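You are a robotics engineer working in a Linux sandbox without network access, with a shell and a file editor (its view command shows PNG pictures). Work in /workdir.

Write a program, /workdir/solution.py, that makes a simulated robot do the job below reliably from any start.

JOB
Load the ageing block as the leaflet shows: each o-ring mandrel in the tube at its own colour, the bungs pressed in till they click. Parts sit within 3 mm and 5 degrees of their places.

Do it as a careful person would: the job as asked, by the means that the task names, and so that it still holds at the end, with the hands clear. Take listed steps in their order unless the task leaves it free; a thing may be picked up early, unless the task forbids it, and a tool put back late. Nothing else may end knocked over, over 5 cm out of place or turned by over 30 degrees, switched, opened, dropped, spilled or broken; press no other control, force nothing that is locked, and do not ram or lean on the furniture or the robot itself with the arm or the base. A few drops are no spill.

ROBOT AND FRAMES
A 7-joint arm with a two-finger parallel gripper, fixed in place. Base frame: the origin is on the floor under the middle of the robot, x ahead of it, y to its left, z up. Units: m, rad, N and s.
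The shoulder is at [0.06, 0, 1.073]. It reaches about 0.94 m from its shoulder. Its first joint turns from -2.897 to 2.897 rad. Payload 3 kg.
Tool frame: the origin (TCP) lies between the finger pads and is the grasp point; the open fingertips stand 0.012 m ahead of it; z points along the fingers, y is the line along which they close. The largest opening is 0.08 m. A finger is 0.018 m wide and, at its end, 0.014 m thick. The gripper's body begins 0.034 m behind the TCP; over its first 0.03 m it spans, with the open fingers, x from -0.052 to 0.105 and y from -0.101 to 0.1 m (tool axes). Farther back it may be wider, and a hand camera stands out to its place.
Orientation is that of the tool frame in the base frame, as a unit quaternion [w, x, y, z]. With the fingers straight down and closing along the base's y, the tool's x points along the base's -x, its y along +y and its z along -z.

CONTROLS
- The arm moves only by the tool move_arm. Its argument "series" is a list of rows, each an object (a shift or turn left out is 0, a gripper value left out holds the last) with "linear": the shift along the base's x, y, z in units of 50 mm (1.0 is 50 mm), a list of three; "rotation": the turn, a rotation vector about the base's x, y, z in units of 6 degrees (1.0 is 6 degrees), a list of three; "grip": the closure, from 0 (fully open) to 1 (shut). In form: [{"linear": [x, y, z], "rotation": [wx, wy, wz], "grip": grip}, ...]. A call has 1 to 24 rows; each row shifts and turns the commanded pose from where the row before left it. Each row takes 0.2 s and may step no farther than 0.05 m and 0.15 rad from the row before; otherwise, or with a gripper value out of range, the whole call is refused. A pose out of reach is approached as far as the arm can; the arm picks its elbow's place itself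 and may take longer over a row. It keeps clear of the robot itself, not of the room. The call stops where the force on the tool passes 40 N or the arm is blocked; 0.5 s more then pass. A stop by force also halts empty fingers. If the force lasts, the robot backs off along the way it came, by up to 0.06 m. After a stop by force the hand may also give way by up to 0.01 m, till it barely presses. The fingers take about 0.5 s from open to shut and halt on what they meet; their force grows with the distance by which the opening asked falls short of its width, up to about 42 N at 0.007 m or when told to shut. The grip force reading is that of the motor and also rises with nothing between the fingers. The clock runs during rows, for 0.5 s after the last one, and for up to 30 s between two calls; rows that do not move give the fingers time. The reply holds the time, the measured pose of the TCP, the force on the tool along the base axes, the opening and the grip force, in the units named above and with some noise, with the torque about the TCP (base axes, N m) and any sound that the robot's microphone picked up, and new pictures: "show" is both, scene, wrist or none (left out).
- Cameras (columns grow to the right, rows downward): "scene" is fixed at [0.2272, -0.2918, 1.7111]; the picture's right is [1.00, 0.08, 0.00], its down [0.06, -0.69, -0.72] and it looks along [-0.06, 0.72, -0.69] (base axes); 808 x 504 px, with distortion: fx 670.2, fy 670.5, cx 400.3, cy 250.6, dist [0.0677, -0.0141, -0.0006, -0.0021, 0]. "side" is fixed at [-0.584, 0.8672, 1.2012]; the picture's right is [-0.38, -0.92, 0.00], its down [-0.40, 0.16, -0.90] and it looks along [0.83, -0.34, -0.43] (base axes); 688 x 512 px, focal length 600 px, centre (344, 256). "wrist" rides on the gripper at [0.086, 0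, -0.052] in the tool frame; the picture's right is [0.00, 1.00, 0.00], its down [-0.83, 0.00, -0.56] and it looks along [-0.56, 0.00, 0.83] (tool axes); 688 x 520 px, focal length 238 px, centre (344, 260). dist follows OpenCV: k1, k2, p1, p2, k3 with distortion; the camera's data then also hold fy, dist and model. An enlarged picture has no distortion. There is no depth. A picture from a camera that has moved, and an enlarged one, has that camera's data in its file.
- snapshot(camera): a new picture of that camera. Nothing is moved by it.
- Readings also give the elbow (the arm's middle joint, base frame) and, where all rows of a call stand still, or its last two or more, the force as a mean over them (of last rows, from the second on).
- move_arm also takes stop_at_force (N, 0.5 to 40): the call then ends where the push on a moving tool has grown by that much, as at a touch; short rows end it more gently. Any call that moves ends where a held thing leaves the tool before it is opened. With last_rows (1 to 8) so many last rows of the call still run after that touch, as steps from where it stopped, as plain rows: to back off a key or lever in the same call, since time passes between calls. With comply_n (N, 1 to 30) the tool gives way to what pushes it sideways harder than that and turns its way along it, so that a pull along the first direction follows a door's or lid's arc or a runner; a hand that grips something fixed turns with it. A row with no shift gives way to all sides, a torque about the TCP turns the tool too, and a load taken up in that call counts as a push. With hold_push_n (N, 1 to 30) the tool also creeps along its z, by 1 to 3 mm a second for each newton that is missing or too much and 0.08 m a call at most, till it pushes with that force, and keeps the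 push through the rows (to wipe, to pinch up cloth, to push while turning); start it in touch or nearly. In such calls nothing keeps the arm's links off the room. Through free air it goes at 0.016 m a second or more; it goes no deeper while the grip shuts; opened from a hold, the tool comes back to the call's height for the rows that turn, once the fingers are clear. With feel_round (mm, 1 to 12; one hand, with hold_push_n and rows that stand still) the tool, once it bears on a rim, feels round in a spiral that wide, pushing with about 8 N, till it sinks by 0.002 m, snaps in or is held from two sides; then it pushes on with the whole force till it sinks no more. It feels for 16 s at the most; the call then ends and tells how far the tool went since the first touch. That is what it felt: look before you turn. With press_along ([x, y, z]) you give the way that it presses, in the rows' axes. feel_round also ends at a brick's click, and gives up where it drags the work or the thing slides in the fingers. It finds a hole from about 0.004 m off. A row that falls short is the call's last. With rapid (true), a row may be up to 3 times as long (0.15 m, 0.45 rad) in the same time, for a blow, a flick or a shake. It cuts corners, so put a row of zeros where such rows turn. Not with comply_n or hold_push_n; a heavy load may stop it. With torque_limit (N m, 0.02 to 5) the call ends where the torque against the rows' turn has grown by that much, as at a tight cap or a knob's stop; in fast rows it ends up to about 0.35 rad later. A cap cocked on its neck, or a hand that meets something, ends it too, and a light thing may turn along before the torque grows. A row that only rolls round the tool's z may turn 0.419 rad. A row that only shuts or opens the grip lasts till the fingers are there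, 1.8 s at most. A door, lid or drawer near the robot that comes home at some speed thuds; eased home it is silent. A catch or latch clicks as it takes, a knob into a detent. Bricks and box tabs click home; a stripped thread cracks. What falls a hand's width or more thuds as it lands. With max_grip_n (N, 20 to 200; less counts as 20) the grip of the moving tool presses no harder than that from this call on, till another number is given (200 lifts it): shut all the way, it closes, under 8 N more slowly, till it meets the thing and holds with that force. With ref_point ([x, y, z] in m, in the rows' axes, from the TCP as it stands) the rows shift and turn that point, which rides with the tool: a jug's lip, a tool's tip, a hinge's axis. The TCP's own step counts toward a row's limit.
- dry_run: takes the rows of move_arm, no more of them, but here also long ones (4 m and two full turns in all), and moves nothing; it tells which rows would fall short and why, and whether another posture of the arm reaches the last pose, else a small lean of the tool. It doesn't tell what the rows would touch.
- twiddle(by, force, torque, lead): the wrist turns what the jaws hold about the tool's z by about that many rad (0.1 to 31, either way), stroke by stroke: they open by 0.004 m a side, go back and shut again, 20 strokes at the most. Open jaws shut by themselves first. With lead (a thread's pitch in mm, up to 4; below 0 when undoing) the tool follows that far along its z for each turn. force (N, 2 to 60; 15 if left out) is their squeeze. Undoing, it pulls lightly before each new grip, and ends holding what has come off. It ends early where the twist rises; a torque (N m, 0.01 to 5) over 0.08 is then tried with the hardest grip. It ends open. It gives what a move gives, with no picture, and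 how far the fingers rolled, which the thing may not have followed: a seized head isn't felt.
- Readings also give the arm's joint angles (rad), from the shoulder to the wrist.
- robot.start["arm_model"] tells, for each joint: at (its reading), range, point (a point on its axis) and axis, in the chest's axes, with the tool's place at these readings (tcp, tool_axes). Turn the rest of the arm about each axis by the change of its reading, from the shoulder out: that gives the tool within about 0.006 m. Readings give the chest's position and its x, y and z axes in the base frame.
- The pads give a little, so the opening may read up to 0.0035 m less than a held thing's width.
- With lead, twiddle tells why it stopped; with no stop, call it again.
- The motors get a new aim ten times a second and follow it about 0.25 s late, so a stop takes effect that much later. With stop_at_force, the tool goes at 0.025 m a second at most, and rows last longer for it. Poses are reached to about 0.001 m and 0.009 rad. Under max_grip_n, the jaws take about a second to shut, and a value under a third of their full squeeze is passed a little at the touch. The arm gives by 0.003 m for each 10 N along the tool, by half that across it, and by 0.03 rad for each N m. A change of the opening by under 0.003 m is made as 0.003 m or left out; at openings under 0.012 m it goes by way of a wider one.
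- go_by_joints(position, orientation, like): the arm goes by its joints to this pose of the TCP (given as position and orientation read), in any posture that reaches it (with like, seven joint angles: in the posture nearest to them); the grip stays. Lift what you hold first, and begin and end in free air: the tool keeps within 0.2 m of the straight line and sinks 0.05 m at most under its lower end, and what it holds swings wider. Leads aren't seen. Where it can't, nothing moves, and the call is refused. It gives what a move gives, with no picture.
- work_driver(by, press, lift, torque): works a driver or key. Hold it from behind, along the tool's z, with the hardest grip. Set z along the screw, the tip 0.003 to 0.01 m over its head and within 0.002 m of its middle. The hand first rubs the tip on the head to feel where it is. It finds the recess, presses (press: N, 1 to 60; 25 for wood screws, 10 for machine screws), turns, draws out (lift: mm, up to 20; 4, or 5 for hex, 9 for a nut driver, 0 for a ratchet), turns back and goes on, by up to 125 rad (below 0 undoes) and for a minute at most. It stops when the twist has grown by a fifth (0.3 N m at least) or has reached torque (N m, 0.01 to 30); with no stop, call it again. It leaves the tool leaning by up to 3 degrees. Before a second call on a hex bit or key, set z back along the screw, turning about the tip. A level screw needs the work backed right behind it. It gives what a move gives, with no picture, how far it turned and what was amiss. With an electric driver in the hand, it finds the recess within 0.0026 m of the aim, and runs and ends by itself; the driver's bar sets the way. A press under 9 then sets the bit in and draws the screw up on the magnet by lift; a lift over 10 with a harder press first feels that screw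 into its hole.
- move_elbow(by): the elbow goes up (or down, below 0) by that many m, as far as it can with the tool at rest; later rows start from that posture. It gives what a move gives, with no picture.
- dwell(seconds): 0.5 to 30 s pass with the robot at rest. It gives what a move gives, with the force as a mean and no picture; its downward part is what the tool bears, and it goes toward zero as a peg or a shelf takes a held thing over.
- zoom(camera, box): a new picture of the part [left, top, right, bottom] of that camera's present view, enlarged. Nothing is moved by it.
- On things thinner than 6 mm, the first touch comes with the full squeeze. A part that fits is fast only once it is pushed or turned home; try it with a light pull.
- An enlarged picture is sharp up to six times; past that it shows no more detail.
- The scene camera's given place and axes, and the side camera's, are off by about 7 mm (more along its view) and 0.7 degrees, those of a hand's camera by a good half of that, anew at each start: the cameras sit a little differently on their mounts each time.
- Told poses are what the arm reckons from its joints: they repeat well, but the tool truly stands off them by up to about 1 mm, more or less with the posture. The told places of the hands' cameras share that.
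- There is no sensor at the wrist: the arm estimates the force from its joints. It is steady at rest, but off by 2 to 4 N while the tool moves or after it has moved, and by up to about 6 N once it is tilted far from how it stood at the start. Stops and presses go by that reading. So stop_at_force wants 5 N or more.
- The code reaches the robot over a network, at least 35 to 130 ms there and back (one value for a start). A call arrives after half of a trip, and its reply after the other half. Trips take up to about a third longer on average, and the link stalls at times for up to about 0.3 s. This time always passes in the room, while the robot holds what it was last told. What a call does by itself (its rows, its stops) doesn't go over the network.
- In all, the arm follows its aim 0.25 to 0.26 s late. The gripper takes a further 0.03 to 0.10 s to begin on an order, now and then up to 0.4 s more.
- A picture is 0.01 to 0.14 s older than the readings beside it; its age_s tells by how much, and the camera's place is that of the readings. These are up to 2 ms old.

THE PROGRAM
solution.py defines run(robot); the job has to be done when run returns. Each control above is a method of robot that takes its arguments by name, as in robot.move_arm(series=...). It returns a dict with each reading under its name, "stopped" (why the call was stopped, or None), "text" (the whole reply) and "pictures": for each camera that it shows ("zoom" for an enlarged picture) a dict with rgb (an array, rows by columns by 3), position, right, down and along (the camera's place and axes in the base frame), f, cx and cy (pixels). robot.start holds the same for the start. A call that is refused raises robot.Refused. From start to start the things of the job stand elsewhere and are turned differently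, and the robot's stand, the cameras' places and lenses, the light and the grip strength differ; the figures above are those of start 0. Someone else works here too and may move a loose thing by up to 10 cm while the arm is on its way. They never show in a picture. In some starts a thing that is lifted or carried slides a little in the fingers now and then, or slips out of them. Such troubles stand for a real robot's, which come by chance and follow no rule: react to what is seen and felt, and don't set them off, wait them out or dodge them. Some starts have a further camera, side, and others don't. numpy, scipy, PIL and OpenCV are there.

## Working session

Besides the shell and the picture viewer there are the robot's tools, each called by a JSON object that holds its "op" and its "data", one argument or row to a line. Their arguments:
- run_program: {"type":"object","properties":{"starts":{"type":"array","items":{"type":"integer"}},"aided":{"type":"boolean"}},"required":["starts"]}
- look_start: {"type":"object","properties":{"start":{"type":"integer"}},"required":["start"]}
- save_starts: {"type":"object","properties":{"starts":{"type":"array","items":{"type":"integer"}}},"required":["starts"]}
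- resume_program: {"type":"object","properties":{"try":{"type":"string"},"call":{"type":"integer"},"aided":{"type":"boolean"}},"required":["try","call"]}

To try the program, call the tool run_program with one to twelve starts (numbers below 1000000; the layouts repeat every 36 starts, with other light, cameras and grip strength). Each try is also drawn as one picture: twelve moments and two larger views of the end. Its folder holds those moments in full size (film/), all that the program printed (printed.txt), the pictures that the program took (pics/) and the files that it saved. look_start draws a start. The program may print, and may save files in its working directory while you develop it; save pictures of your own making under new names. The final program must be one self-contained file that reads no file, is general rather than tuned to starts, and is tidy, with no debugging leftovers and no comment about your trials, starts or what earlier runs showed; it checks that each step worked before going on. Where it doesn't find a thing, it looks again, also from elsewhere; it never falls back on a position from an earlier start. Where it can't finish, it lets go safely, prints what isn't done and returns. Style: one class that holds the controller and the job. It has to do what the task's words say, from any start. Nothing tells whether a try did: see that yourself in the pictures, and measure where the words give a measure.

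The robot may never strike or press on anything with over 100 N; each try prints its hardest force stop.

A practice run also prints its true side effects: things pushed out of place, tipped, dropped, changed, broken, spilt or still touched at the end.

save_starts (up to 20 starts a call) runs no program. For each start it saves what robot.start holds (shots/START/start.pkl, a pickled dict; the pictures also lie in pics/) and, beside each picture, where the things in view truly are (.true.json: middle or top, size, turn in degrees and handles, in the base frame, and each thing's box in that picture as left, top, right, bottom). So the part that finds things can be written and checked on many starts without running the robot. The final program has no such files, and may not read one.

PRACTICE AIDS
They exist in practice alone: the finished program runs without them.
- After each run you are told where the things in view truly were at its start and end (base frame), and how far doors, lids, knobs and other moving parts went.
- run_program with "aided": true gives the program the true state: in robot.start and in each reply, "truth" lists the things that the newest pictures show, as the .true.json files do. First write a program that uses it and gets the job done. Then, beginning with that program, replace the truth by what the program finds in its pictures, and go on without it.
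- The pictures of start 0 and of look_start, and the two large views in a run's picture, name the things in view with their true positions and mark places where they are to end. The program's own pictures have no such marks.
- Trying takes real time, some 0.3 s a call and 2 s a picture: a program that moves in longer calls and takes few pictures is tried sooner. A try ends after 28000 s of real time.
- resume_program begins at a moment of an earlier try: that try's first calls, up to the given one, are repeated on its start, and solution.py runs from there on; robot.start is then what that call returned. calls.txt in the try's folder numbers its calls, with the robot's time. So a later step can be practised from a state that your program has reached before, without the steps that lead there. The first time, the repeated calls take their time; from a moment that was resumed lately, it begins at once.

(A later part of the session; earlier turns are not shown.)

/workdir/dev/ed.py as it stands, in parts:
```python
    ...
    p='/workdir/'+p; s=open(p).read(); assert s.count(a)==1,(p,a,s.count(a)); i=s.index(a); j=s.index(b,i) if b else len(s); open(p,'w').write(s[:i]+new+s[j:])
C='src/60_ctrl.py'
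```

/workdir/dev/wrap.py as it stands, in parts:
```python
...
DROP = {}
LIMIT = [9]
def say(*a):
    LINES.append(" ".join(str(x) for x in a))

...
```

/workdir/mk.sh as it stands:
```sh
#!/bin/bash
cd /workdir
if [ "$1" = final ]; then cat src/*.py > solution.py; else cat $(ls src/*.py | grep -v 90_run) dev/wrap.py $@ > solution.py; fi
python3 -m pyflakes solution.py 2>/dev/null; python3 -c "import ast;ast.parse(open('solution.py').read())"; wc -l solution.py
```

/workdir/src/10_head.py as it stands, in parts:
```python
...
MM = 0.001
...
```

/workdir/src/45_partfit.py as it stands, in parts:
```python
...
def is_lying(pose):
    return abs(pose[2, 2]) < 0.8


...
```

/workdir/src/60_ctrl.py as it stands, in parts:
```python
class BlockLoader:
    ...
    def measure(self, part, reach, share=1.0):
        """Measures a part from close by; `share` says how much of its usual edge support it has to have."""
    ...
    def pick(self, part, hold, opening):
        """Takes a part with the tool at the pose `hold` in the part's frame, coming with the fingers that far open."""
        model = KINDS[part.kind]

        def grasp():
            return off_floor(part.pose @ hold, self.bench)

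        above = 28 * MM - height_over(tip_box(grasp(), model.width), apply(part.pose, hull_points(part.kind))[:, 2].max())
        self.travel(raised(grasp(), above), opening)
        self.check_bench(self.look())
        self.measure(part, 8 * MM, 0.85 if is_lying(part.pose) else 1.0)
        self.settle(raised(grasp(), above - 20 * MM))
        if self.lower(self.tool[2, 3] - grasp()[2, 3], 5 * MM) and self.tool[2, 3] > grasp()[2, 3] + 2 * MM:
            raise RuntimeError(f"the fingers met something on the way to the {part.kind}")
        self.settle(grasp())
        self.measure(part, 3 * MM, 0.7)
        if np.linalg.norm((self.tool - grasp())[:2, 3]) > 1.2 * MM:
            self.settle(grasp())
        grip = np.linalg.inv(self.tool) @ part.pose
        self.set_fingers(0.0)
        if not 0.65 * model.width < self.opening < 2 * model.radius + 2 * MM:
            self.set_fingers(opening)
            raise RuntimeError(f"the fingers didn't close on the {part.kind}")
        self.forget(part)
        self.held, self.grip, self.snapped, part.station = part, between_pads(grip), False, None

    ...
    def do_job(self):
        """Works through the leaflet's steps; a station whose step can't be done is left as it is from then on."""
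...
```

```bash
cd /workdir; python3 - <<'E'
p='src/60_ctrl.py'; s=open(p).read()
a="self.measure(part, 8 * MM, 0.85 if is_lying(part.pose) else 1.0)"
b="self.measure(part, 8 * MM, 0.85 if is_lying(part.pose) or part.station is not None else 1.0)"
assert a in s; open(p,'w').write(s.replace(a,b))
E
cat src/40_edges.py src/45_partfit.py
```

```text
def make_edges(points, along, outward, tint, weight):
    """Edge samples: place, direction, the side to which the tint fades (no tint: any contrast)."""
    count = len(points)
    return Record(points=np.asarray(points, float), along=np.broadcast_to(along, (count, 3)),
                  outward=np.broadcast_to(outward, (count, 3)), tint=np.broadcast_to(tint, (count, 3)),
                  weight=np.broadcast_to(weight, (count,)))


def join_edges(groups):
    return Record(**{key: np.concatenate([vars(group)[key] for group in groups]) for key in vars(groups[0])})


def some_edges(edges, keep):
    return Record(**{key: value[keep] for key, value in vars(edges).items()})


def unhidden(view, edges, pose, floor=0.0):
    """The edges that are in the picture, not behind the hand or a screen and not under the height `floor`."""
    points = apply(pose, edges.points)
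    shows = (points[:, 2] > floor) & in_picture(view, project(view, points), 4) & ~hidden_by_hand(view, points)
    for box in view.screens:
        shows &= ~hidden_by(view, box, points)
    return some_edges(edges, shows)


def rectangle_edges(middle, size, count, tint, weight):
    """The border of a level rectangle, with so many samples to a side."""
    steps = np.linspace(-0.43, 0.43, count)[:, None]
    return join_edges([make_edges((outward / 2 + steps * np.cross(UP, outward)) * [*size, 0] + middle,
                                  np.cross(UP, outward), outward, tint, weight)
                       for outward in heading(np.arange(4) * 90 * DEG)])


def hole_edges(middle, radius, count, weight):
    radial = heading(np.linspace(0, 2 * np.pi, count, endpoint=False))
    return make_edges(middle + radial * radius, np.cross(UP, radial), radial, unit(TINTS["black"]), weight)


def block_edges(holes=range(4)):
    """The borders of the patches and of the given holes; with holes missing, that of the top as well."""
    groups = [rectangle_edges([x, PATCH_Y, 0], PATCH_SIZE, 9, unit(TINTS["black"]), 1.0) for x in STATION_X]
    groups += [hole_edges([STATION_X[index], HOLE_Y, 0], HOLE_RADIUS, 24, 0.5) for index in holes]
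    if len(holes) < 4:
        groups.append(rectangle_edges(np.zeros(3), BLOCK_SIZE[:2], 20, np.zeros(3), 0.4))
    return join_edges(groups)


def edge_normals(view, edges, pose):
    """Where the edges lie in the picture, and their outward normals there."""
    pixels = project(view, apply(pose, edges.points))
    along = unit(project(view, apply(pose, edges.points + 1e-4 * edges.along)) - pixels)
    normals = along[:, ::-1] * [1, -1]
    outward = project(view, apply(pose, edges.points + 1e-4 * edges.outward)) - pixels
    return pixels, normals * np.where((outward * normals).sum(-1, keepdims=True) < 0, -1, 1)


def contrast(view, blur, pixels, normals, tint):
    """The colour step across and along the expected edges, at a blur given in pixels."""
    blur = round(max(blur, 0.8) * 4) / 4
    if blur not in view.slopes:
        smooth = cv2.GaussianBlur(view.log, (0, 0), blur)
        gain = np.hypot(blur, 1.0) * 2.5 / 8
        view.slopes[blur] = [cv2.Sobel(smooth, -1, *order, scale=gain) for order in ((1, 0), (0, 1))]
    right, down = (sample(slope, pixels) for slope in view.slopes[blur])
    nx, ny = normals[..., :1].astype(np.float32), normals[..., 1:].astype(np.float32)
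    tinted = tint.any(-1)
    steps = []
    for step in (-right * nx - down * ny, right * ny - down * nx):
        steps.append(np.where(tinted, np.einsum("...c,...c", step, tint.astype(np.float32)),
                              0.4 * np.sqrt(np.einsum("...c,...c", step, step))))
    return np.maximum(steps[0], 0), steps[1]


def edge_support(view, edges, poses, blur):
    """For each of some nearby poses, the share of the edges that the picture bears out."""
    middle = poses[len(poses) // 2]
    _, normals = edge_normals(view, edges, middle)
    blur = blur / pixel_size(view, apply(middle, edges.points.mean(0)))
    shares = []
    for chunk in np.array_split(poses, len(poses) // 500 + 1):
        pixels = project(view, edges.points @ chunk[:, :3, :3].transpose(0, 2, 1) + chunk[:, None, :3, 3])
        across, along = contrast(view, blur, pixels, normals, edges.tint)
        shares.append(across**2 / (across**2 + 4 * along**2 + 0.04**2) @ edges.weight)
    return np.concatenate(shares) / edges.weight.sum()


def find_edges(view, edges, pose, reach):
    """The nearest strong edge within reach of each sample: pixels, normals and trust."""
    pixels, normals = edge_normals(view, edges, pose)
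    size = pixel_size(view, apply(pose, edges.points.mean(0)))
    reach = max(reach / size, 1.5)
    steps = np.arange(-np.ceil(reach) - 1, np.ceil(reach) + 2)
    line = pixels[:, None] + steps[:, None] * normals[:, None]
    across, along = contrast(view, 0.2 * MM / size, line, normals[:, None], edges.tint[:, None])
    before, here, after = across[:, :-2], across[:, 1:-1], across[:, 2:]
    trust = (here >= before) * (here > after) * here**2 / (here**2 + 4 * along[:, 1:-1] ** 2 + 0.05**2)
    best = (np.sqrt(here) * trust * np.exp(-((steps[1:-1] / reach) ** 2))).argmax(1)
    before, here, after, trust = (values[np.arange(len(best)), best] for values in (before, here, after, trust))
    offset = steps[1:-1][best] + np.clip(0.5 * (after - before) / (2 * here - before - after + 1e-9), -0.5, 0.5)
    trust = trust * edges.weight * in_picture(view, pixels, reach + 2)
    return pixels + offset[:, None] * normals, normals, trust


def shifted(pose, pivot, twists):
    """The pose moved by each twist: a shift, and a turn about the pivot."""
    moves = np.tile(np.eye(4), (len(twists), 1, 1))
    moves[:, :3, :3] = Rotation.from_rotvec(twists[:, 3:]).as_matrix()
    moves[:, :3, 3] = twists[:, :3] + pivot - moves[:, :3, :3] @ pivot
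    return moves @ pose


def snap_to_edges(sightings, pose, pivot, freedoms, reach):
    """Refines a pose on pairs of a view and its edges; a row of `freedoms` is a twist of a size that may be needed."""
    start, amounts = pose, np.zeros(len(freedoms))
    size = max(pixel_size(view, pivot) for view, _ in sightings)

    def gaps_at(trial):
        return np.concatenate([((project(view, apply(trial, edges.points)) - pixels) * normals).sum(1)
                               * pixel_size(view, pivot) for (view, edges), (pixels, normals, _) in zip(sightings, found)])

    for reach in np.geomspace(reach, 0.4 * MM, 4):
        found = [find_edges(view, edges, pose, reach) for view, edges in sightings]
        trust, scale = np.concatenate([each[2] for each in found]), max(0.3 * reach, 0.4 * size)
        for _ in range(3):
            trials = shifted(start, pivot, (amounts + np.eye(len(amounts) + 1, len(amounts), -1) * 1e-3) @ freedoms)
            gaps = np.array([gaps_at(trial) for trial in trials])
            slopes = (gaps[1:] - gaps[0]) * 1e3
            weighted = slopes * trust / (1 + (gaps[0] / scale) ** 2) ** 2 / (0.7 * MM) ** 2
            amounts = amounts - np.linalg.solve(weighted @ slopes.T + np.eye(len(amounts)), weighted @ gaps[0] + amounts)
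        pose = shifted(start, pivot, amounts[None] @ freedoms)[0]
    return pose


def shift_along(direction, amount):
    return np.r_[np.asarray(direction) * amount, 0.0, 0.0, 0.0]


def turn_about(axis, amount):
    return np.r_[0.0, 0.0, 0.0, np.asarray(axis) * amount]


def best_fit(fits):
    """Of some pairs of a pose and its edge support, that with the most support."""
    return max(fits, key=lambda fit: fit[1])


def fit_pose(view, edges_at, pose, sweep, freedoms, step=1 * MM):
    """Searches the twists in `sweep` round a pose and refines the best: (pose, edge support)."""
    edges = edges_at(pose)
    if len(edges.points) < 20:
        return pose, 0.0
    pivot = apply(pose, edges.points.mean(0))
    poses = shifted(pose, pivot, sweep)
    sparse = some_edges(edges, slice(None, None, len(edges.points) // 200 + 1))
    support = edge_support(view, sparse, poses, 0.5 * step)
    ends = edges.points[[edges.points[:, 2].argmin(), edges.points[:, 2].argmax()]]
    places = (ends @ poses[:, :3, :3].transpose(0, 2, 1) + poses[:, None, :3, 3])
    pixels = project(view, places)
    best = (pose, 0.0)
    for _ in range(3):
        index = support.argmax()
        if support[index] <= 0:
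            break
        edges = edges_at(poses[index])
        if len(edges.points) >= 20:
            pivot = apply(poses[index], edges.points.mean(0))
            fitted = snap_to_edges([(view, edges)], poses[index], pivot, freedoms, 1.2 * step)
            best = best_fit([best, (fitted, edge_support(view, edges, fitted[None], 0.25 * MM)[0])])
        support[np.abs(pixels - pixels[index]).max((1, 2)) * pixel_size(view, pivot) < 1.5 * step] = 0
    return best


LEVEL_FREEDOMS = np.array([shift_along([1, 0, 0], 3 * MM), shift_along([0, 1, 0], 3 * MM)])


def level_sweep(reach, step=1 * MM):
    return lattice(span(reach, step), span(reach, step), *[[0.0]] * 4)


def fit_block(view, pose, reach, holes=range(4), loose=False):
    """The block's pose from a picture; `loose` also frees its height, for an uncalibrated camera."""
    edges = unhidden(view, block_edges(holes), pose)
    step = max(reach / 8, 1 * MM)
    sweep = lattice(span(reach, step), span(reach, step), [0], [0], [0], span(reach * 4, step * 8))
    freedoms = [*LEVEL_FREEDOMS, turn_about(UP, 2 * DEG)] + [shift_along(UP, 5 * MM)] * loose
    return fit_pose(view, lambda _: edges, pose, sweep, np.array(freedoms), step * (1 + loose))


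def calibrate(views, poses):
    """The camera's mount correction and the block's pose, from views of the block and its pose in each."""
    edges = block_edges()
    first = make_pose(np.median([pose[:3, 3] for pose in poses], axis=0), poses[0][:3, :3])
    prior = np.array([4 * MM] * 3 + [0.7 * DEG] * 3 + [20 * MM] * 3 + [3 * DEG])

    def unpack(values):
        values = values * prior
        return values[:6], make_pose(values[6:9] + first[:3, 3], UP * values[9]) @ make_pose([0, 0, 0], first[:3, :3])

    def gaps(values):
        mount, block = unpack(values)
        result = []
        for view, (found, normals, trust) in zip(views, sightings):
            aim_view(view, mount)
            gap = ((project(view, apply(block, edges.points)) - found) * normals).sum(1)
            result.append(gap * np.sqrt(trust) * pixel_size(view, block[:3, 3]) / (0.5 * MM))
        return np.concatenate(result + [values])

    values = np.zeros(len(prior))
    for reach in (1.5 * MM, 1 * MM, 0.6 * MM):
        sightings = []
        for view, pose in zip(views, poses):
            found, normals, trust = find_edges(view, edges, pose, reach)
            sightings.append((found, normals, trust * ~hidden_by_hand(view, apply(pose, edges.points))))
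        values = least_squares(gaps, values, loss="soft_l1", f_scale=0.5).x
        mount, block = unpack(values)
        poses = [block] * len(views)
        for view in views:
            aim_view(view, mount)
    return mount, block


def make_part(kind, pose, colour=None):
    """`station` is set once the part is in the block."""
    return Record(kind=kind, colour=colour, pose=pose, station=None, score=0.0)


def lowest_point(kind, tilt):
    """How far a part that is tilted so far reaches over its foot's middle; negative for under it."""
    return min(height * np.cos(tilt) - radius * abs(np.sin(tilt)) for radius, height, _ in KINDS[kind].profile) * MM


def rest_pose(kind, point, tilt, yaw):
    """The pose of a part that rests on a level top with its middle over a point, tilted towards yaw."""
    pose = make_pose([0, 0, 0], UP * yaw) @ make_pose([0, 0, 0], [0, tilt, 0])
    pose[:3, 3] = point - pose[:3, 2] * [1, 1, 0] * KINDS[kind].length / 2 - UP * lowest_point(kind, tilt)
    return pose


def part_box(kind, pose):
    radius = KINDS[kind].radius
    return make_box(pose, [[-radius, -radius, 0.0]], [[radius, radius, KINDS[kind].length]])


def axis_point(part, height):
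    return apply(part.pose, [0, 0, height])


def middle_of(part):
    return axis_point(part, KINDS[part.kind].length / 2)


def top_of(part):
    return axis_point(part, KINDS[part.kind].length)


def tilt_of(pose):
    return np.arccos(np.clip(pose[2, 2], -1, 1))


def is_lying(pose):
    return abs(pose[2, 2]) < 0.8


def yaw_of(pose):
    return np.arctan2(-pose[0, 1], pose[1, 1])


@functools.cache
def section(kind):
    """A part's cross-section as a mask, by height and radius in steps of 0.1 mm, slightly shrunk."""
    corners = np.array([corner[:2] for corner in KINDS[kind].profile]) * 10 + [0, 10]
    mask = cv2.fillPoly(np.zeros((900, 200), np.uint8), [np.round(corners).astype(np.int32)], 1)
    return cv2.erode(mask, np.ones((5, 5), np.uint8)).astype(bool)


def meets_part(kind, points, rays):
    """Which rays, from points in the part's frame, run into the part."""
    ways = points[:, None] + unit(rays)[:, None] * np.geomspace(0.6 * MM, 50 * MM, 40)[:, None]
    rows = np.clip(ways[..., 2] * 1e4 + 10.5, 0, 899).astype(int)
    columns = np.clip(np.hypot(ways[..., 0], ways[..., 1]) * 1e4 + 0.5, 0, 199).astype(int)
    return section(kind)[rows, columns].any(1)


def part_edges(part, eye):
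    """The edges of a part that show from an eye given in the part's frame."""
    profile = KINDS[part.kind].profile
    corners = np.array([corner[:2] for corner in profile]) * MM
    tints = [np.array(TINTS[part.colour if corner[2] == "own" else corner[2]]) for corner in profile]
    runs = unit(np.diff(corners, axis=0))
    distance, towards = np.hypot(*eye[:2]) + 1e-9, np.arctan2(eye[1], eye[0])
    grazing = corners[:-1, 0] * runs[:, 1] + (eye[2] - corners[:-1, 1]) * runs[:, 0]
    outlines, creases = [], []

    def swept(section_points, radial):
        return radial * section_points[..., :1] + UP * section_points[..., 1:]

    for index, run in enumerate(runs):
        length = np.linalg.norm(corners[index + 1] - corners[index])
        if abs(grazing[index]) < abs(run[1]) * distance and length > 2 * MM and run[1] > 0:
            shares = np.linspace(0.08, 0.92, int(length / (1.5 * MM)) + 1)[:, None]
            for side in (-1, 1):
                radial = heading(towards + side * np.arccos(grazing[index] / (run[1] * distance)))
                points = swept(corners[index] + shares * length * run, radial)
                outlines.append(make_edges(points, swept(run, radial), radial, unit(tints[index]), 1.0))
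        if index == 0:
            continue
        angles = np.linspace(-np.pi, np.pi, max(int(corners[index, 0] / (0.22 * MM)), 28), endpoint=False)
        radial = heading(towards + angles)
        points, along = swept(corners[index], radial), np.cross(UP, radial)
        before, after = (runs[i, 1] * distance * np.cos(angles) > grazing[i] for i in (index - 1, index))
        bend = runs[index - 1, 0] * run[1] - runs[index - 1, 1] * run[0]
        rim = make_edges(points, along, swept(run, radial), unit(tints[index - 1] - tints[index]), 1.0)
        if rim.tint.any() or bend > 0.6:
            creases.append(some_edges(rim, before & after))
        if rim.tint.any() and part.kind == "tube":
            creases.append(some_edges(make_edges(points, along, UP, np.zeros(3), 0.5), ~before & ~after))
        if bend > 0:
            for facing, outward, tint in ((before & ~after, runs[index - 1], tints[index - 1]),
                                          (after & ~before, -run, tints[index])):
                outlines.append(some_edges(make_edges(points, along, swept(outward, radial), unit(tint), 1.0), facing))
    outline = join_edges(outlines)
    outline.tint[meets_part(part.kind, outline.points, outline.points - eye)] = 0
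    edges = join_edges([outline] + creases)
    if part.kind == "tube":
        return edges
    return some_edges(edges, ~meets_part(part.kind, edges.points, eye - edges.points))


def with_gleam(edges, eye, up):
    """A lying pipe's sides hardly show, but a bright stripe runs along it; eye and up are in its own frame."""
    middle = np.arctan2(*(unit(eye[:2]) + up[:2])[::-1])
    heights = np.arange(3, 61, 1.5) * MM
    radii = np.where(np.abs(heights - 22.5 * MM) < 5.5 * MM, 7 * MM, 4 * MM)
    stripe = [make_edges(np.outer(radii, heading(middle + side * 22 * DEG)) + np.outer(heights, UP), UP,
                         heading(middle + side * 90 * DEG), -unit(TINTS["black"]), 1.0) for side in (-1, 1)]
    edges.weight = np.where(np.abs(edges.along[:, 2]) > 0.5, 0.2, 1.0)
    return join_edges([edges, *stripe])


def shown_edges(part, pose, eye):
    """The edges of a part at a pose that show from an eye given in the part's frame."""
    edges = part_edges(part, eye)
    return with_gleam(edges, eye, pose[2, :3]) if part.kind == "pipe" and is_lying(pose) else edges


def visible_edges(view, part, pose, floor=0.0, squash=1.0):
    """A part's edges in a view, leaving out those under the height `floor` or behind the hand.

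    `squash` is the share of its width that the fingers leave it.
    """
    across = pose[:3, :3].T @ view.tool[:3, 1]
    shape = np.eye(3) - (1 - squash) * np.outer(across, across)
    edges = shown_edges(part, pose, np.linalg.solve(shape, apply(np.linalg.inv(pose), view.eye)))
    edges.points, edges.along = edges.points @ shape, edges.along @ shape
    return unhidden(view, edges, pose, floor)


def fit_resting(view, part, reach, floor=0.0, rise=0.3 * MM, lean=0.2 * DEG):
    """A part's pose near where it is believed to be; `rise` and `lean` are the doubts about it."""
    lying = is_lying(part.pose)
    freedoms = [*LEVEL_FREEDOMS, shift_along(UP, rise), turn_about(part.pose[:3, 1], lean + 2 * DEG * lying),
                turn_about(UP, 5 * DEG) if lying else turn_about(part.pose[:3, 0], lean)]
    step = max(0.8 * MM, pixel_size(view, middle_of(part)) * 1.5)
    turns = span(2.5 * reach / KINDS[part.kind].length * lying, 3 * step / KINDS[part.kind].length)
    sweep = lattice(span(reach, step), span(reach, step), span(rise // MM * MM, 1 * MM), [0], [0], turns)
    return fit_pose(view, lambda pose: visible_edges(view, part, pose, floor), part.pose, sweep, np.array(freedoms), step)


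def fit_in_space(views, part, floor):
    """Refines a part's pose on several views at once, and notes their support as its score."""
    freedoms = [*LEVEL_FREEDOMS]
    if is_lying(part.pose):
        freedoms += [shift_along(UP, 3 * MM), turn_about(part.pose[:3, 1], 5 * DEG), turn_about(UP, 5 * DEG)]
    for reach in (2.5 * MM, 1.2 * MM):
        sightings = [(view, visible_edges(view, part, part.pose, floor)) for view in views]
        sightings = [(view, edges) for view, edges in sightings if len(edges.points) >= 20]
        if len(sightings) < 2:
            part.score = 0.0
            return
        part.pose = snap_to_edges(sightings, part.pose, middle_of(part), np.array(freedoms), reach)
    part.score = np.median([edge_support(view, edges, part.pose[None], 0.25 * MM)[0] for view, edges in sightings])


def fit_seated(view, part, block, rise=0.3 * MM):
    """The pose of a part in the block, from what shows of it over the thing that it sits in."""
    floor = block[2, 3] + (0.0 if part.kind == "mandrel" else KINDS[part.kind].entry)
    return fit_resting(view, part, 2.5 * MM, floor, rise, 0.5 * DEG)


def fit_held(view, part, grip, across, along, swing):
    """The pose of a part in the fingers, near the pose `grip` in the tool frame.

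    The pads leave it free in their plane: to shift across and along its axis, and to swing, by up to these amounts.
    """
    pose = view.tool @ grip
    x, y, z = pose[:3, :3].T
    twists = np.array([shift_along(x, 1.0), shift_along(z, 1.0), turn_about(y, 1.0)])
    sweep = lattice(span(across, 1 * MM), span(along, 1 * MM), span(swing, 2 * MM / KINDS[part.kind].length)) @ twists
    doubts = np.minimum([[across], [along / 4], [swing / 4]], [[2 * MM], [2 * MM], [3 * DEG]])
    freedoms = np.array([*twists * doubts, shift_along(y, 0.5 * MM), turn_about(x, 0.3 * DEG)])
    return best_fit(fit_pose(view, functools.partial(visible_edges, view, part, squash=squash), pose, sweep, freedoms)
                    for squash in (1.0, BUNG_SQUASH)[: 1 + (part.kind == "bung")])


def between_pads(grip):
    """A part's pose in the tool frame once the pads have squared and centred it."""
    axis = unit(grip[:3, 2] * [1, 0, 1])
    return make_pose(grip[:3, 3] * [1, 0, 1], np.column_stack([np.cross([0, 1, 0], axis), [0, 1, 0], axis]))


def follow_grip(view, part, grip):
    """The held part's pose in the tool frame, which was `grip`; a slide counts only if it fits clearly better."""
    fits = [fit_held(view, part, grip, 3 * MM, 0.4 * MM, 1 * DEG)]
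    for slide, doubt in ((4 * MM, 0.0), (14 * MM, 0.03)):
        pose, support = fit_held(view, part, grip, slide, slide, slide * 2 * DEG / MM)
        fits.append((pose, support - SURE[part.kind].slid - doubt))
    return np.linalg.inv(view.tool) @ best_fit(fits)[0]


def plumb(tool, grip, foot):
    """The tool's pose, turned no more than needed, that has the held part upright with its foot at a point."""
    return make_pose(foot, UP * yaw_of(tool @ grip)) @ np.linalg.inv(grip)
```

```bash
cd /workdir; cat src/50_spot.py src/55_plan.py
```

```text
def block_box(pose):
    return make_box(pose, BLOCK_SIZE * [-0.5, -0.5, -1], BLOCK_SIZE * [0.5, 0.5, 0])


def leaflet_box(x, y, yaw, bench):
    """The leaflet's face, by the middle of its lower edge and the way it looks."""
    pose = make_pose([x, y, bench], UP * yaw) @ make_pose([0, 0, 0], [0, -LEAFLET_LEAN, 0])
    return make_box(pose, [-3 * MM, -LEAFLET_WIDTH / 2, 0], [0, LEAFLET_WIDTH / 2, LEAFLET_LENGTH])


def holder_box(name, pose):
    half = HOLDER_WIDTHS[name] / 2
    return make_box(pose, [-half, -half, 0], [half, half, HOLDER_HEIGHT])


def box_distance(box, points):
    local = apply(np.linalg.inv(box.pose), points)
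    return np.linalg.norm(local - np.clip(local, box.low, box.high), axis=-1)


def open_pixels(view, boxes):
    """A mask of the picture: one where neither the hand nor one of the boxes shows."""
    height, width = view.log.shape[:2]
    pixels = lattice(np.arange(0, height, 4), np.arange(0, width, 4))[:, ::-1] + 1.5
    ends = view.eye + np.c_[(pixels - view.centre) / view.focal, np.ones(len(pixels))] @ view.axes
    covered = hidden_by_hand(view, ends)
    for box in boxes:
        covered |= hidden_by(view, box, ends)
    mask = (~covered).reshape(-1, (width + 3) // 4).astype(np.float32)
    return cv2.resize(mask, None, fx=4, fy=4)[:height, :width]


def bench_colour(views, block):
    """The colour of the bench: the palest and bluest of what lies round the block."""
    points = apply(block, lattice(span(0.2, 0.01), span(0.12, 0.01), [-BLOCK_SIZE[2]]))
    colours = []
    for view in views:
        pixels = project(view, points)
        colours.append(sample(view.log, pixels)[sample(open_pixels(view, [block_box(block)]), pixels) > 0.99])
    colours = np.concatenate(colours)
    paleness = colours @ SHADE_AXES.T @ [1, -3, -3]
    return np.median(colours[paleness > np.percentile(paleness, 60)], axis=0)


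def shade_map(view, bench, name):
    """How much each pixel is of the named shade, from 0 to 1."""
    middle, spread = (np.array(values, np.float32) for values in SHADES[name])
    off = ((cv2.GaussianBlur(view.log, (0, 0), 0.8) - bench) @ SHADE_AXES.T - middle) / spread
    return 1 / (1 + np.einsum("...c,...c", off, off) ** 2 / 2)


def spot_leaflet(views, bench, block):
    """The leaflet's face, found by the step from card to anything else along its outline."""
    height = block[2, 3] - BLOCK_SIZE[2]
    masks = [open_pixels(view, [block_box(block)]) for view in views]
    layers = [np.dstack([shade_map(view, bench, "card") * mask, mask]) for view, mask in zip(views, masks)]
    across, upward = np.linspace(-0.47, 0.47, 10) * LEAFLET_WIDTH, np.linspace(0.05, 0.95, 6) * LEAFLET_LENGTH
    sides = [(lattice([0], across, [0]), -UP), (lattice([0], across, [LEAFLET_LENGTH]), UP)]
    sides += [(lattice([0], [side * LEAFLET_WIDTH / 2], upward), [0, side, 0]) for side in (-1, 1)]
    best = np.array([*block[:2, 3] + heading(bearing(block[:3, 3]))[:2] * 0.1, bearing(block[:3, 3]) + np.pi])
    for reach, step, swing in ((0.3, 20 * MM, 75 * DEG), (24 * MM, 6 * MM, 9 * DEG), (6 * MM, 2 * MM, 2 * DEG)):
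        border = [np.vstack([points + side * 0.8 * step * np.array(out) for points, out in sides]) for side in (-1, 1)]
        places = lattice(span(reach, step), span(reach, step), [0])
        scores = {}
        for yaw in best[2] + span(swing, step / 0.2):
            points = apply(leaflet_box(*best[:2], yaw, height).pose, np.array(border)) + places[:, None, None]
            steps = 0
            for view, layer in zip(views, layers):
                inside, outside = sample(layer, project(view, points)).transpose(1, 0, 2, 3)
                steps = steps + (inside[..., 0] * outside[..., 1] - outside[..., 0] * inside[..., 1]).mean(1) / len(views)
            scores[(*best[:2] + places[steps.argmax(), :2], yaw)] = steps.max()
        best = np.array(max(scores, key=scores.get))
    return leaflet_box(*best, height)


def make_chart(views, bench, middle, reach, height, boxes):
    """Views of the bench, to be laid over one another on a grid; what the boxes hide doesn't count."""
    steps = span(reach, CELL)
    return Record(views=views, bench=bench, cells=lattice(steps, steps, [0]).reshape(len(steps), -1, 3)
                  + [*middle[:2], height], masks=[open_pixels(view, boxes) for view in views])


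def agreement(chart, name, heights):
    """For each cell, how well all views show a shade at these heights over it."""
    total, weight = 0.0, 1e-6
    for view, mask in zip(chart.views, chart.masks):
        layer = np.dstack([np.log(shade_map(view, chart.bench, name) + 0.3) * mask, mask])
        for height in heights:
            values = sample(layer, project(view, chart.cells + UP * height))
            total, weight = total + values[..., 0], weight + values[..., 1]
    return (np.exp(total / weight) - 0.3) * ramp(weight / len(heights), 0.2, 0.8)


def stands_out(level, distance, radius, rim):
    """A map's mean where `distance` is under the radius, less its mean in a rim round that."""
    inside, around = distance <= radius, (distance > radius + CELL) & (distance <= radius + CELL + rim)
    return cv2.filter2D(level.astype(np.float32), -1, inside / inside.sum() - around / around.sum())


def confirm(views, edges_in, pose, pivot, sweep):
    """The twist of a pose that the edges in all views bear out best: (pose, edge support)."""
    poses = shifted(pose, pivot, sweep)
    total, weight = 0.0, 1e-6
    for view in views:
        edges = edges_in(view)
        if len(edges.points) >= 10:
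            share = edges.weight.sum() / np.linalg.norm(pivot - view.eye) ** 2
            sparse = some_edges(edges, slice(None, None, len(edges.points) // 120 + 1))
            total, weight = total + share * edge_support(view, sparse, poses, 1 * MM), weight + share
    support = np.broadcast_to(total / weight, len(poses))
    return poses[support.argmax()], support.max()


def confirm_part(views, part, reach, floor=0.0):
    """Moves a part to where the views show it best, and notes their support as its score."""
    turns = span(12 * DEG * is_lying(part.pose), 4 * DEG)
    sweep = lattice(span(reach, 1.5 * MM), span(reach, 1.5 * MM), [0], [0], [0], turns)
    part.pose, part.score = confirm(views, lambda view: visible_edges(view, part, part.pose, floor), part.pose,
                                    middle_of(part), sweep)
    return part


def spot_standing(chart, kind, colour):
    """The upright parts of a kind that the views suggest by their shade, each with its edge support."""
    model = KINDS[kind]
    level = agreement(chart, colour or model.shade, model.body)
    score = stands_out(level, np.hypot(*np.meshgrid(span(0.04, CELL), span(0.04, CELL))), model.core, 9 * MM)
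    parts = [make_part(kind, make_pose(chart.cells[i, j]), colour) for i, j in peaks(score, 0.07, 5)[:14]]
    return [confirm_part(chart.views, part, 21 * MM if kind == "tube" else 9 * MM) for part in parts]


def spot_fallen(chart, kind, colour, is_free):
    """The fallen parts of a kind that the views suggest at points that are free, each with its edge support."""
    model = KINDS[kind]
    level = agreement(chart, colour or model.shade, [model.radius])
    x, y = np.meshgrid(span(0.07, CELL), span(0.07, CELL), indexing="ij")
    yaws, half = np.arange(0, 180, 10) * DEG, max(model.length / 2 - model.core, 0)
    scores = np.array([stands_out(level, np.hypot(np.maximum(np.abs(x * np.cos(yaw) + y * np.sin(yaw)) - half, 0),
                                                  y * np.cos(yaw) - x * np.sin(yaw)), model.core, 9 * MM) for yaw in yaws])
    parts = []
    for i, j in [cell for cell in peaks(scores.max(0), 0.05, 6)[:40] if is_free(chart.cells[tuple(cell)])][:5]:
        turns = yaws[scores[:, i, j].argmax()] + np.arange(0, 360, 180 if half else 24) * DEG
        for tilt in model.falls:
            for yaw in turns[: 1 if tilt == 180 else None]:
                part = make_part(kind, rest_pose(kind, chart.cells[i, j], tilt * DEG, yaw), colour)
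                parts.append(confirm_part(chart.views, part, 12 * MM if half else 6 * MM))
    return parts


def scan_lying(chart, kind, colour, is_free):
    """The lying parts of a kind that their outlines in a small chart's first view suggest, each with its support."""
    view, point = chart.views[0], chart.cells.mean((0, 1))
    steps, yaws = span(np.ptp(chart.cells[..., 0]) / 2, 2 * MM), np.arange(0, 360, 6) * DEG
    sweep, supports = lattice(steps, steps, *[[0.0]] * 4), []
    for yaw in yaws:
        pose = rest_pose(kind, point, 90 * DEG, yaw)
        edges = shown_edges(make_part(kind, pose, colour), pose, apply(np.linalg.inv(pose), point + UP * OVERHEAD))
        sparse = some_edges(edges, slice(None, None, len(edges.points) // 60 + 1))
        supports.append(edge_support(view, sparse, shifted(pose, point, sweep), 1 * MM))
    places, best = point + sweep[:, :3], np.argmax(supports, axis=0)
    score = np.max(supports, axis=0) * sample(chart.masks[0], project(view, places + UP * KINDS[kind].radius))
    found = [i * len(steps) + j for i, j in peaks(score.reshape(len(steps), -1), 0.15, 4)]
    poses = [rest_pose(kind, places[index], KINDS[kind].falls[0] * DEG, yaws[best[index]] + turn)
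             for index in [index for index in found if is_free(places[index])][:8] for turn in (0, np.pi)]
    return [confirm_part(chart.views, make_part(kind, pose, colour), 9 * MM) for pose in poses]


def leaning(views, part, level):
    """A lying part as it would be with one end or the other propped up, each with its edge support."""
    point = np.array([*middle_of(part)[:2], level])
    poses = [rest_pose(part.kind, point, tilt * DEG, yaw_of(part.pose) + turn)
             for tilt in (55, 67, 79, 101, 113, 125) for turn in (0, np.pi)]
    return [confirm_part(views, make_part(part.kind, pose, part.colour), 12 * MM) for pose in poses]


def holder_edges(name):
    """The border of a holder's top, and the holes of the rack."""
    holes = lattice(*[[-RACK_PITCH / 2, RACK_PITCH / 2]] * 2, [HOLDER_HEIGHT]) if name == "rack" else []
    return join_edges([rectangle_edges(UP * HOLDER_HEIGHT, [HOLDER_WIDTHS[name]] * 2, 14, np.zeros(3), 1.0)]
                      + [hole_edges(middle, 16 * MM, 12, 1.0) for middle in holes])


def spot_holder(chart, name, former, may_stand):
    """A square holder, where it was before or at a point where it may stand; or None."""
    level = agreement(chart, "slate", [HOLDER_HEIGHT])
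    x, y = np.meshgrid(span(0.1, CELL), span(0.1, CELL), indexing="ij")
    yaws = np.arange(0, 90, 5) * DEG
    distances = [np.maximum(np.abs(x * np.cos(yaw) + y * np.sin(yaw)), np.abs(y * np.cos(yaw) - x * np.sin(yaw)))
                 for yaw in yaws]
    scores = np.array([stands_out(level, distance, HOLDER_WIDTHS[name] / 2, 12 * MM) for distance in distances])
    cells = [(i, j) for i, j in peaks(scores.max(0), 0.1, 8) if may_stand(chart.cells[i, j])][:8]
    starts = [make_pose(chart.cells[i, j], UP * yaws[scores[:, i, j].argmax()]) for i, j in cells]
    edges = holder_edges(name)
    sweep = lattice(span(12 * MM, 2 * MM), span(12 * MM, 2 * MM), [0], [0], [0], span(12 * DEG, 3 * DEG))
    fits = [confirm(chart.views, functools.partial(unhidden, edges=edges, pose=start), start, start[:3, 3], sweep)
            for start in starts + ([former.pose] if former else [])]
    pose, support = best_fit(fits + [(None, 0.45)])
    return None if pose is None else holder_box(name, pose)


def box_points(box, step, margin=0.0):
    """Points all over a box that is grown by a margin."""
    low, high = box.low - margin, box.high + margin
    points = lattice(*[np.linspace(a, b, int(np.ceil((b - a) / step)) + 1) for a, b in zip(low, high)])
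    return apply(box.pose, points[(np.isclose(points, low) | np.isclose(points, high)).any(1)])


@functools.cache
def hull_points(kind):
    """Points all round a part, in its own frame."""
    length = KINDS[kind].length
    rings = [[[0.0, 0.0, length]]]
    for height in np.linspace(0, length, int(length / (6 * MM)) + 2):
        row = round(height * 1e4) + 10
        radius = section(kind)[max(row - 25, 0): row + 25].any(0).nonzero()[0].max() * 1e-4 + 0.3 * MM
        rings.append(heading(np.arange(12) * 30 * DEG) * radius + UP * height)
    return np.concatenate(rings)


def height_over(box, floor):
    """How far boxes stay over a level."""
    middles = apply(box.pose, (box.low + box.high) / 2)
    return (middles[:, 2] - (box.high - box.low) / 2 @ np.abs(box.pose[2, :3])).min() - floor


def clearance(box, points):
    """How far boxes stay from the points, up to 30 mm; negative with one inside."""
    local = apply(np.linalg.inv(box.pose), points)
    local = local[((local > box.low.min(0) - 0.03) & (local < box.high.max(0) + 0.03)).all(1)][:, None]
    return np.maximum(box.low - local, local - box.high).max(-1).min(initial=0.03)


def stretch(tool):
    """How far the wrist is from the shoulder."""
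    offset = apply(tool, [0, 0, -WRIST_BEHIND]) - SHOULDER
    return np.hypot(offset @ tool[:3, 2], np.linalg.norm(np.cross(offset, tool[:3, 2])) - WRIST_ASIDE)


def wrist_turn(tool):
    """How far the camera is turned from the robot's side, within the range of the last joint."""
    return wrap(yaw_of(tool) - bearing(tool[:3, 3]) - np.mean(WRIST_RANGE)) + np.mean(WRIST_RANGE)


def facing(position, turn=0.0, lean=0.0):
    """The tool's pose at a position, with the camera turned that far from the robot's side."""
    return make_pose(position, tool_axes(bearing(position) + np.pi + turn, lean))


def pose_cost(tool, opening, obstacles, floor):
    """How awkward a pose is for the arm; infinite where it can't be reached or the hand doesn't fit."""
    turn = wrist_turn(tool)
    if not (WRIST_RANGE[0] < turn < WRIST_RANGE[1] and stretch(tool) < WRIST_REACH and tool[2, 2] < -0.45):
        return np.inf
    hand = hand_box(tool, opening)
    room = clearance(hand, obstacles)
    if min(room, height_over(hand, floor)) < 1 * MM:
        return np.inf
    return (6 * ramp(room, 12 * MM, 0) ** 2 + (turn / (150 * DEG)) ** 2 + 8 * (1 + tool[2, 2])
            + 1.5 * ramp(stretch(tool), WRIST_REACH - 0.04, WRIST_REACH))


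def cheapest(options):
    """Those of the options, each beginning with its cost, that can be had at all, cheapest first."""
    return sorted((option for option in options if option[0] < np.inf), key=lambda option: option[0])


def off_floor(tool, floor):
    """The tool's pose, raised as far as needed for the fingertips to clear a level."""
    return raised(tool, max(0.0, 1.5 * MM - height_over(tip_box(tool, 0.0), floor)))


def grasps(part, lean, floor, tight=False):
    """The tool's poses that have a part's top end between the pads, with the tool leaning so far.

    In a tight place the fingers may also take a lying part elsewhere, less deep, askew and rolled about it.
    """
    model, axis, lying = KINDS[part.kind], part.pose[:3, 2], is_lying(part.pose)
    ways = [(15 * MM if tilt_of(part.pose) > 135 * DEG else model.hold, 0.0, 0.0, 0.0)]
    if tight and lying:
        ways = lattice(np.linspace(model.length + 3 * MM, 3 * MM, 7), np.array([0, 5, 9]) * MM,
                       np.array([0, 15, -15]) * DEG, np.array([0, 20, -20]) * DEG)
    tools = []
    for (hold, shallow, skew, roll), yaw in itertools.product(ways, np.arange(0, 360, 180 if lying else 10) * DEG):
        axes = Rotation.from_rotvec(axis * roll).as_matrix() @ tool_axes(yaw_of(part.pose) + yaw + skew, lean)
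        tips = np.abs(axis @ axes) @ [FINGER_WIDTH / 2, 0, FINGERTIP]
        tool = make_pose(axis_point(part, hold - FINGERTIP + tips) - axes[:, 2] * shallow, axes)
        tools.append(tool if shallow else off_floor(tool, floor))
    return tools


def width_between(tool, points):
    """How far the fingers have to be open to pass over the points of a part."""
    local = np.abs(apply(np.linalg.inv(tool), points) + [0, 0, FINGERTIP])
    return 2 * local[(local[:, 0] < FINGER_WIDTH / 2 + 1 * MM) & (local[:, 2] < 2 * FINGERTIP), 1].max(initial=0.0)


def line(start, goal, step):
    """Poses along the straight way between two poses that are turned alike, or nearly."""
    shift, turn = goal[:3, 3] - start[:3, 3], Rotation.from_matrix(goal[:3, :3] @ start[:3, :3].T).as_rotvec()
    count = int(max(np.linalg.norm(shift) / step, np.linalg.norm(turn) / ROW_TURN)) + 1
    return list(shifted(start, start[:3, 3], np.arange(1, count + 1)[:, None] / count * np.r_[shift, turn]))


def arc(start, goal, step):
    """Poses along a way that swings round the robot and keeps the last joint within its range."""
    ends = np.array([[*polar(pose[:3, 3])[::-1], pose[2, 3], wrist_turn(pose)] for pose in (start, goal)])
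    leans = [Rotation.from_matrix(facing(pose[:3, 3], wrist_turn(pose))[:3, :3].T @ pose[:3, :3]).as_rotvec()
             for pose in (start, goal)]
    change = ends[1] - ends[0]
    length = np.linalg.norm(change[:3] * [1, ends[:, 0].max(), 1])
    turn = np.hypot(change[1] + change[3], np.linalg.norm(leans[1] - leans[0]))
    poses = []
    for share in np.linspace(0, 1, int(max(length / step, turn / ROW_TURN)) + 2)[1:]:
        radius, angle, height, turn = ends[0] + share * change
        position = SHOULDER * [1, 1, 0] + heading(angle) * radius + UP * height
        poses.append(facing(position, turn) @ make_pose([0, 0, 0], leans[0] + share * (leans[1] - leans[0])))
    return poses


def rows_along(start, poses):
    """The rows of move_arm that lead through the poses."""
    return [{"linear": ((pose[:3, 3] - last[:3, 3]) / (50 * MM)).tolist(),
             "rotation": (Rotation.from_matrix(pose[:3, :3] @ last[:3, :3].T).as_rotvec() / (6 * DEG)).tolist()}
            for last, pose in zip([start] + poses, poses)]
```

```bash
cd /workdir; cat > dev/x_drop2.py <<'E'


def EXPERIMENT(job):
    rng = np.random.default_rng(int(abs(job.robot.start["pictures"]["scene"]["position"][0]) * 1e6))
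    LIMIT[0] = 5
    for kind in ("bung", "pipe"):
        for station in rng.permutation(4)[:2]:
            DROP[(kind, int(station))] = int(rng.integers(3, 11))
    say(DROP)
    job.do_job()
E
./mk.sh dev/x_drop2.py
```

```text
1980 solution.py
```

{"op": "run_program", "data": {
  "starts": [86,87,88,89],
  "aided": true
}}

```text
start 86: the program ran to its end; ended at 1583 s after 982 calls; force stops 0; side effects: none; picture: runs/033_start86/film.png
truly, at the start (base frame, m): ageing block middle [0.283, 0.643, 0.757], turned -43.0 degrees; ageing tube middle [-0.064, 0.659, 0.772], turned -180.0 degrees; ageing tube middle [0.073, 0.632, 0.776], turned 41.0 degrees; ageing tube middle [0.096, 0.846, 0.772], turned -72.0 degrees; ageing tube middle [0.121, 0.674, 0.776], turned 41.0 degrees; o-ring mandrel middle [0.372, 0.465, 0.762], turned 26.0 degrees; o-ring mandrel middle [0.461, 0.321, 0.762], turned -64.0 degrees; o-ring mandrel middle [0.479, 0.367, 0.762], turned -43.0 degrees; o-ring mandrel middle [0.293, 0.316, 0.762], turned 121.0 degrees; vent pipe middle [0.279, 0.401, 0.766], turned 46.0 degrees; vent pipe middle [0.312, 0.369, 0.766], turned 46.0 degrees; vent pipe middle [0.311, 0.434, 0.766], turned 46.0 degrees; vent pipe middle [0.344, 0.402, 0.766], turned 46.0 degrees; bored bung middle [0.136, 0.584, 0.742], turned -131.0 degrees; bored bung middle [0.195, 0.526, 0.742], turned -67.0 degrees; bored bung middle [0.207, 0.413, 0.742], turned 52.0 degrees
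truly, at the end (base frame, m): ageing block middle [0.283, 0.643, 0.757], turned -43.0 degrees; ageing tube middle [0.227, 0.707, 0.787], turned -155.0 degrees; ageing tube middle [0.352, 0.592, 0.787], turned 118.0 degrees; ageing tube middle [0.31, 0.63, 0.787], turned -9.0 degrees; ageing tube middle [0.268, 0.669, 0.787], turned 134.0 degrees; o-ring mandrel middle [0.228, 0.707, 0.781], turned 80.0 degrees; o-ring mandrel middle [0.268, 0.67, 0.781], turned 31.0 degrees; o-ring mandrel middle [0.31, 0.629, 0.781], turned 31.0 degrees; o-ring mandrel middle [0.352, 0.592, 0.781], turned -150.0 degrees; vent pipe middle [0.268, 0.669, 0.856], turned 24.0 degrees; vent pipe middle [0.31, 0.63, 0.856], turned 45.0 degrees; vent pipe middle [0.227, 0.707, 0.856], turned 24.0 degrees; vent pipe middle [0.352, 0.592, 0.856], turned -151.0 degrees; bored bung middle [0.268, 0.669, 0.83], turned 44.0 degrees; bored bung middle [0.352, 0.592, 0.83], turned -152.0 degrees; bored bung middle [0.227, 0.707, 0.83], turned -155.0 degrees
[59] Setback: the tube isn't where it was.
[119] Setback: the tube isn't where it was.
[264] Setback: no tube is to be seen.
[404] Setback: the bung was dropped for the test.
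[505] Setback: a rack isn't where it was.
[549] Setback: the bung was dropped for the test.
[623] Setback: the fingers didn't close on the bung.
[722] Setback: the pipe was dropped for the test.
[835] Setback: the pipe was dropped for the test.
[927] Setback: the pipe won't go in.
loaded 16 clicked 4 calls 982 real 1663

start 87: the program ran to its end; ended at 1351 s after 766 calls; force stops 0; side effects: none; picture: runs/033_start87/film.png
truly, at the start (base frame, m): ageing block middle [0.626, 0.322, 0.757], turned -107.0 degrees; ageing tube middle [0.365, 0.658, 0.772], turned -162.0 degrees; ageing tube middle [0.442, 0.498, 0.776], turned 5.0 degrees; ageing tube middle [0.442, 0.671, 0.772], turned 97.0 degrees; ageing tube middle [0.629, 0.55, 0.772], turned 89.0 degrees; o-ring mandrel middle [0.673, 0.07, 0.762], turned 16.0 degrees; o-ring mandrel middle [0.411, 0.178, 0.762], turned -149.0 degrees; o-ring mandrel middle [0.6, 0.018, 0.762], turned 156.0 degrees; o-ring mandrel middle [0.482, 0.008, 0.762], turned 7.0 degrees; vent pipe middle [0.503, 0.142, 0.766], turned -11.0 degrees; vent pipe middle [0.494, 0.097, 0.766], turned -11.0 degrees; vent pipe middle [0.548, 0.133, 0.766], turned -11.0 degrees; vent pipe middle [0.539, 0.088, 0.766], turned -11.0 degrees; bored bung middle [0.391, 0.424, 0.742], turned -99.0 degrees; bored bung middle [0.459, 0.384, 0.742], turned 105.0 degrees; bored bung middle [0.412, 0.325, 0.742], turned -13.0 degrees
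truly, at the end (base frame, m): ageing block middle [0.626, 0.322, 0.757], turned -107.0 degrees; ageing tube middle [0.642, 0.346, 0.787], turned -44.0 degrees; ageing tube middle [0.659, 0.401, 0.787], turned 137.0 degrees; ageing tube middle [0.626, 0.292, 0.787], turned 136.0 degrees; ageing tube middle [0.61, 0.238, 0.787], turned 103.0 degrees; o-ring mandrel middle [0.658, 0.4, 0.781], turned -178.0 degrees; o-ring mandrel middle [0.641, 0.347, 0.781], turned -62.0 degrees; o-ring mandrel middle [0.627, 0.291, 0.781], turned -134.0 degrees; o-ring mandrel middle [0.61, 0.237, 0.781], turned 42.0 degrees; vent pipe middle [0.659, 0.401, 0.856], turned -45.0 degrees; vent pipe middle [0.558, 0.183, 0.737], turned -16.0 degrees; vent pipe middle [0.642, 0.346, 0.856], turned -44.0 degrees; vent pipe middle [0.625, 0.292, 0.856], turned -138.0 degrees; bored bung middle [0.659, 0.401, 0.83], turned 47.0 degrees; bored bung middle [0.61, 0.238, 0.83], turned -167.0 degrees; bored bung middle [0.642, 0.346, 0.83], turned 136.0 degrees
[289] Setback: the bung was dropped for the test.
[360] Setback: the bung was dropped for the test.
[454] Setback: the pipe was dropped for the test.
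[519] Setback: the pipe was dropped for the test.
[589] Setback: the pipe isn't where it was.
[630] Setback: the pipe isn't where it was.
[678] Setback: the pipe slipped out of the fingers.
[721] Setback: the pipe isn't where it was.
[764] Setback: the pipe isn't where it was.
[766] Not done: the green station, from its pipe on.
loaded 15 clicked 4 calls 766 real 1550

start 88: the program ran to its end; ended at 817 s after 574 calls; force stops 0; side effects: none; picture: runs/033_start88/film.png
truly, at the start (base frame, m): ageing block middle [0.631, 0.307, 0.757], turned -82.0 degrees; ageing tube middle [0.38, 0.595, 0.772], turned -58.0 degrees; ageing tube middle [0.448, 0.518, 0.776], turned 0.0 degrees; ageing tube middle [0.546, 0.656, 0.772], turned -89.0 degrees; ageing tube middle [0.571, 0.532, 0.772], turned 98.0 degrees; o-ring mandrel middle [0.417, 0.126, 0.762], turned -53.0 degrees; o-ring mandrel middle [0.474, 0.133, 0.762], turned 52.0 degrees; o-ring mandrel middle [0.595, 0.031, 0.762], turned -133.0 degrees; o-ring mandrel middle [0.516, 0.033, 0.762], turned -17.0 degrees; vent pipe middle [0.572, 0.138, 0.766], turned 10.0 degrees; vent pipe middle [0.579, 0.093, 0.766], turned 10.0 degrees; vent pipe middle [0.617, 0.146, 0.766], turned 10.0 degrees; vent pipe middle [0.625, 0.1, 0.766], turned 10.0 degrees; bored bung middle [0.41, 0.355, 0.742], turned 157.0 degrees; bored bung middle [0.486, 0.341, 0.742], turned 58.0 degrees; bored bung middle [0.492, 0.414, 0.742], turned -161.0 degrees
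truly, at the end (base frame, m): ageing block middle [0.632, 0.307, 0.757], turned -82.0 degrees; ageing tube middle [0.629, 0.393, 0.787], turned 24.0 degrees; ageing tube middle [0.636, 0.337, 0.787], turned 68.0 degrees; ageing tube middle [0.651, 0.224, 0.787], turned 111.0 degrees; ageing tube middle [0.644, 0.281, 0.787], turned 156.0 degrees; o-ring mandrel middle [0.628, 0.392, 0.781], turned 32.0 degrees; o-ring mandrel middle [0.637, 0.336, 0.781], turned 126.0 degrees; o-ring mandrel middle [0.643, 0.281, 0.781], turned -91.0 degrees; o-ring mandrel middle [0.651, 0.223, 0.781], turned -164.0 degrees; vent pipe middle [0.629, 0.392, 0.856], turned -25.0 degrees; vent pipe middle [0.636, 0.337, 0.856], turned 19.0 degrees; vent pipe middle [0.644, 0.28, 0.856], turned 3.0 degrees; vent pipe middle [0.651, 0.224, 0.856], turned 4.0 degrees; bored bung middle [0.636, 0.337, 0.83], turned -112.0 degrees; bored bung middle [0.651, 0.224, 0.83], turned -69.0 degrees; bored bung middle [0.644, 0.28, 0.83], turned -24.0 degrees
[222] Setback: the bung was dropped for the test.
[296] Setback: the bung was dropped for the test.
[444] Setback: the pipe was dropped for the test.
[526] Setback: the pipe was dropped for the test.
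loaded 16 clicked 4 calls 574 real 991

start 89: the program ran to its end; ended at 803 s after 564 calls; force stops 0; side effects: none; picture: runs/033_start89/film.png
truly, at the start (base frame, m): ageing block middle [0.592, -0.168, 0.757], turned -133.0 degrees; ageing tube middle [0.781, 0.165, 0.772], turned 26.0 degrees; ageing tube middle [0.598, 0.145, 0.772], turned -73.0 degrees; ageing tube middle [0.814, 0.052, 0.772], turned 5.0 degrees; ageing tube middle [0.767, -0.023, 0.772], turned 121.0 degrees; o-ring mandrel middle [0.447, -0.236, 0.762], turned -38.0 degrees; o-ring mandrel middle [0.213, -0.227, 0.762], turned -146.0 degrees; o-ring mandrel middle [0.438, -0.29, 0.762], turned -174.0 degrees; o-ring mandrel middle [0.272, -0.212, 0.762], turned 1.0 degrees; vent pipe middle [0.418, -0.124, 0.766], turned -36.0 degrees; vent pipe middle [0.391, -0.161, 0.766], turned -36.0 degrees; vent pipe middle [0.455, -0.151, 0.766], turned -36.0 degrees; vent pipe middle [0.428, -0.188, 0.766], turned -36.0 degrees; bored bung middle [0.526, 0.058, 0.742], turned 68.0 degrees; bored bung middle [0.72, -0.068, 0.742], turned 68.0 degrees; bored bung middle [0.519, -0.089, 0.742], turned -104.0 degrees
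truly, at the end (base frame, m): ageing block middle [0.592, -0.168, 0.757], turned -133.0 degrees; ageing tube middle [0.618, -0.154, 0.787], turned -163.0 degrees; ageing tube middle [0.579, -0.195, 0.787], turned 4.0 degrees; ageing tube middle [0.54, -0.237, 0.787], turned 62.0 degrees; ageing tube middle [0.656, -0.112, 0.787], turned 143.0 degrees; o-ring mandrel middle [0.657, -0.111, 0.781], turned 2.0 degrees; o-ring mandrel middle [0.617, -0.153, 0.781], turned 72.0 degrees; o-ring mandrel middle [0.58, -0.196, 0.781], turned -70.0 degrees; o-ring mandrel middle [0.54, -0.236, 0.781], turned 89.0 degrees; vent pipe middle [0.657, -0.112, 0.856], turned -23.0 degrees; vent pipe middle [0.617, -0.153, 0.856], turned -40.0 degrees; vent pipe middle [0.579, -0.195, 0.856], turned -68.0 degrees; vent pipe middle [0.54, -0.236, 0.856], turned -36.0 degrees; bored bung middle [0.656, -0.112, 0.83], turned 143.0 degrees; bored bung middle [0.54, -0.237, 0.83], turned -28.0 degrees; bored bung middle [0.579, -0.195, 0.83], turned 4.0 degrees
[219] Setback: the bung was dropped for the test.
[361] Setback: the bung was dropped for the test.
[422] Setback: the pipe was dropped for the test.
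[520] Setback: the pipe was dropped for the test.
loaded 16 clicked 4 calls 564 real 942
```

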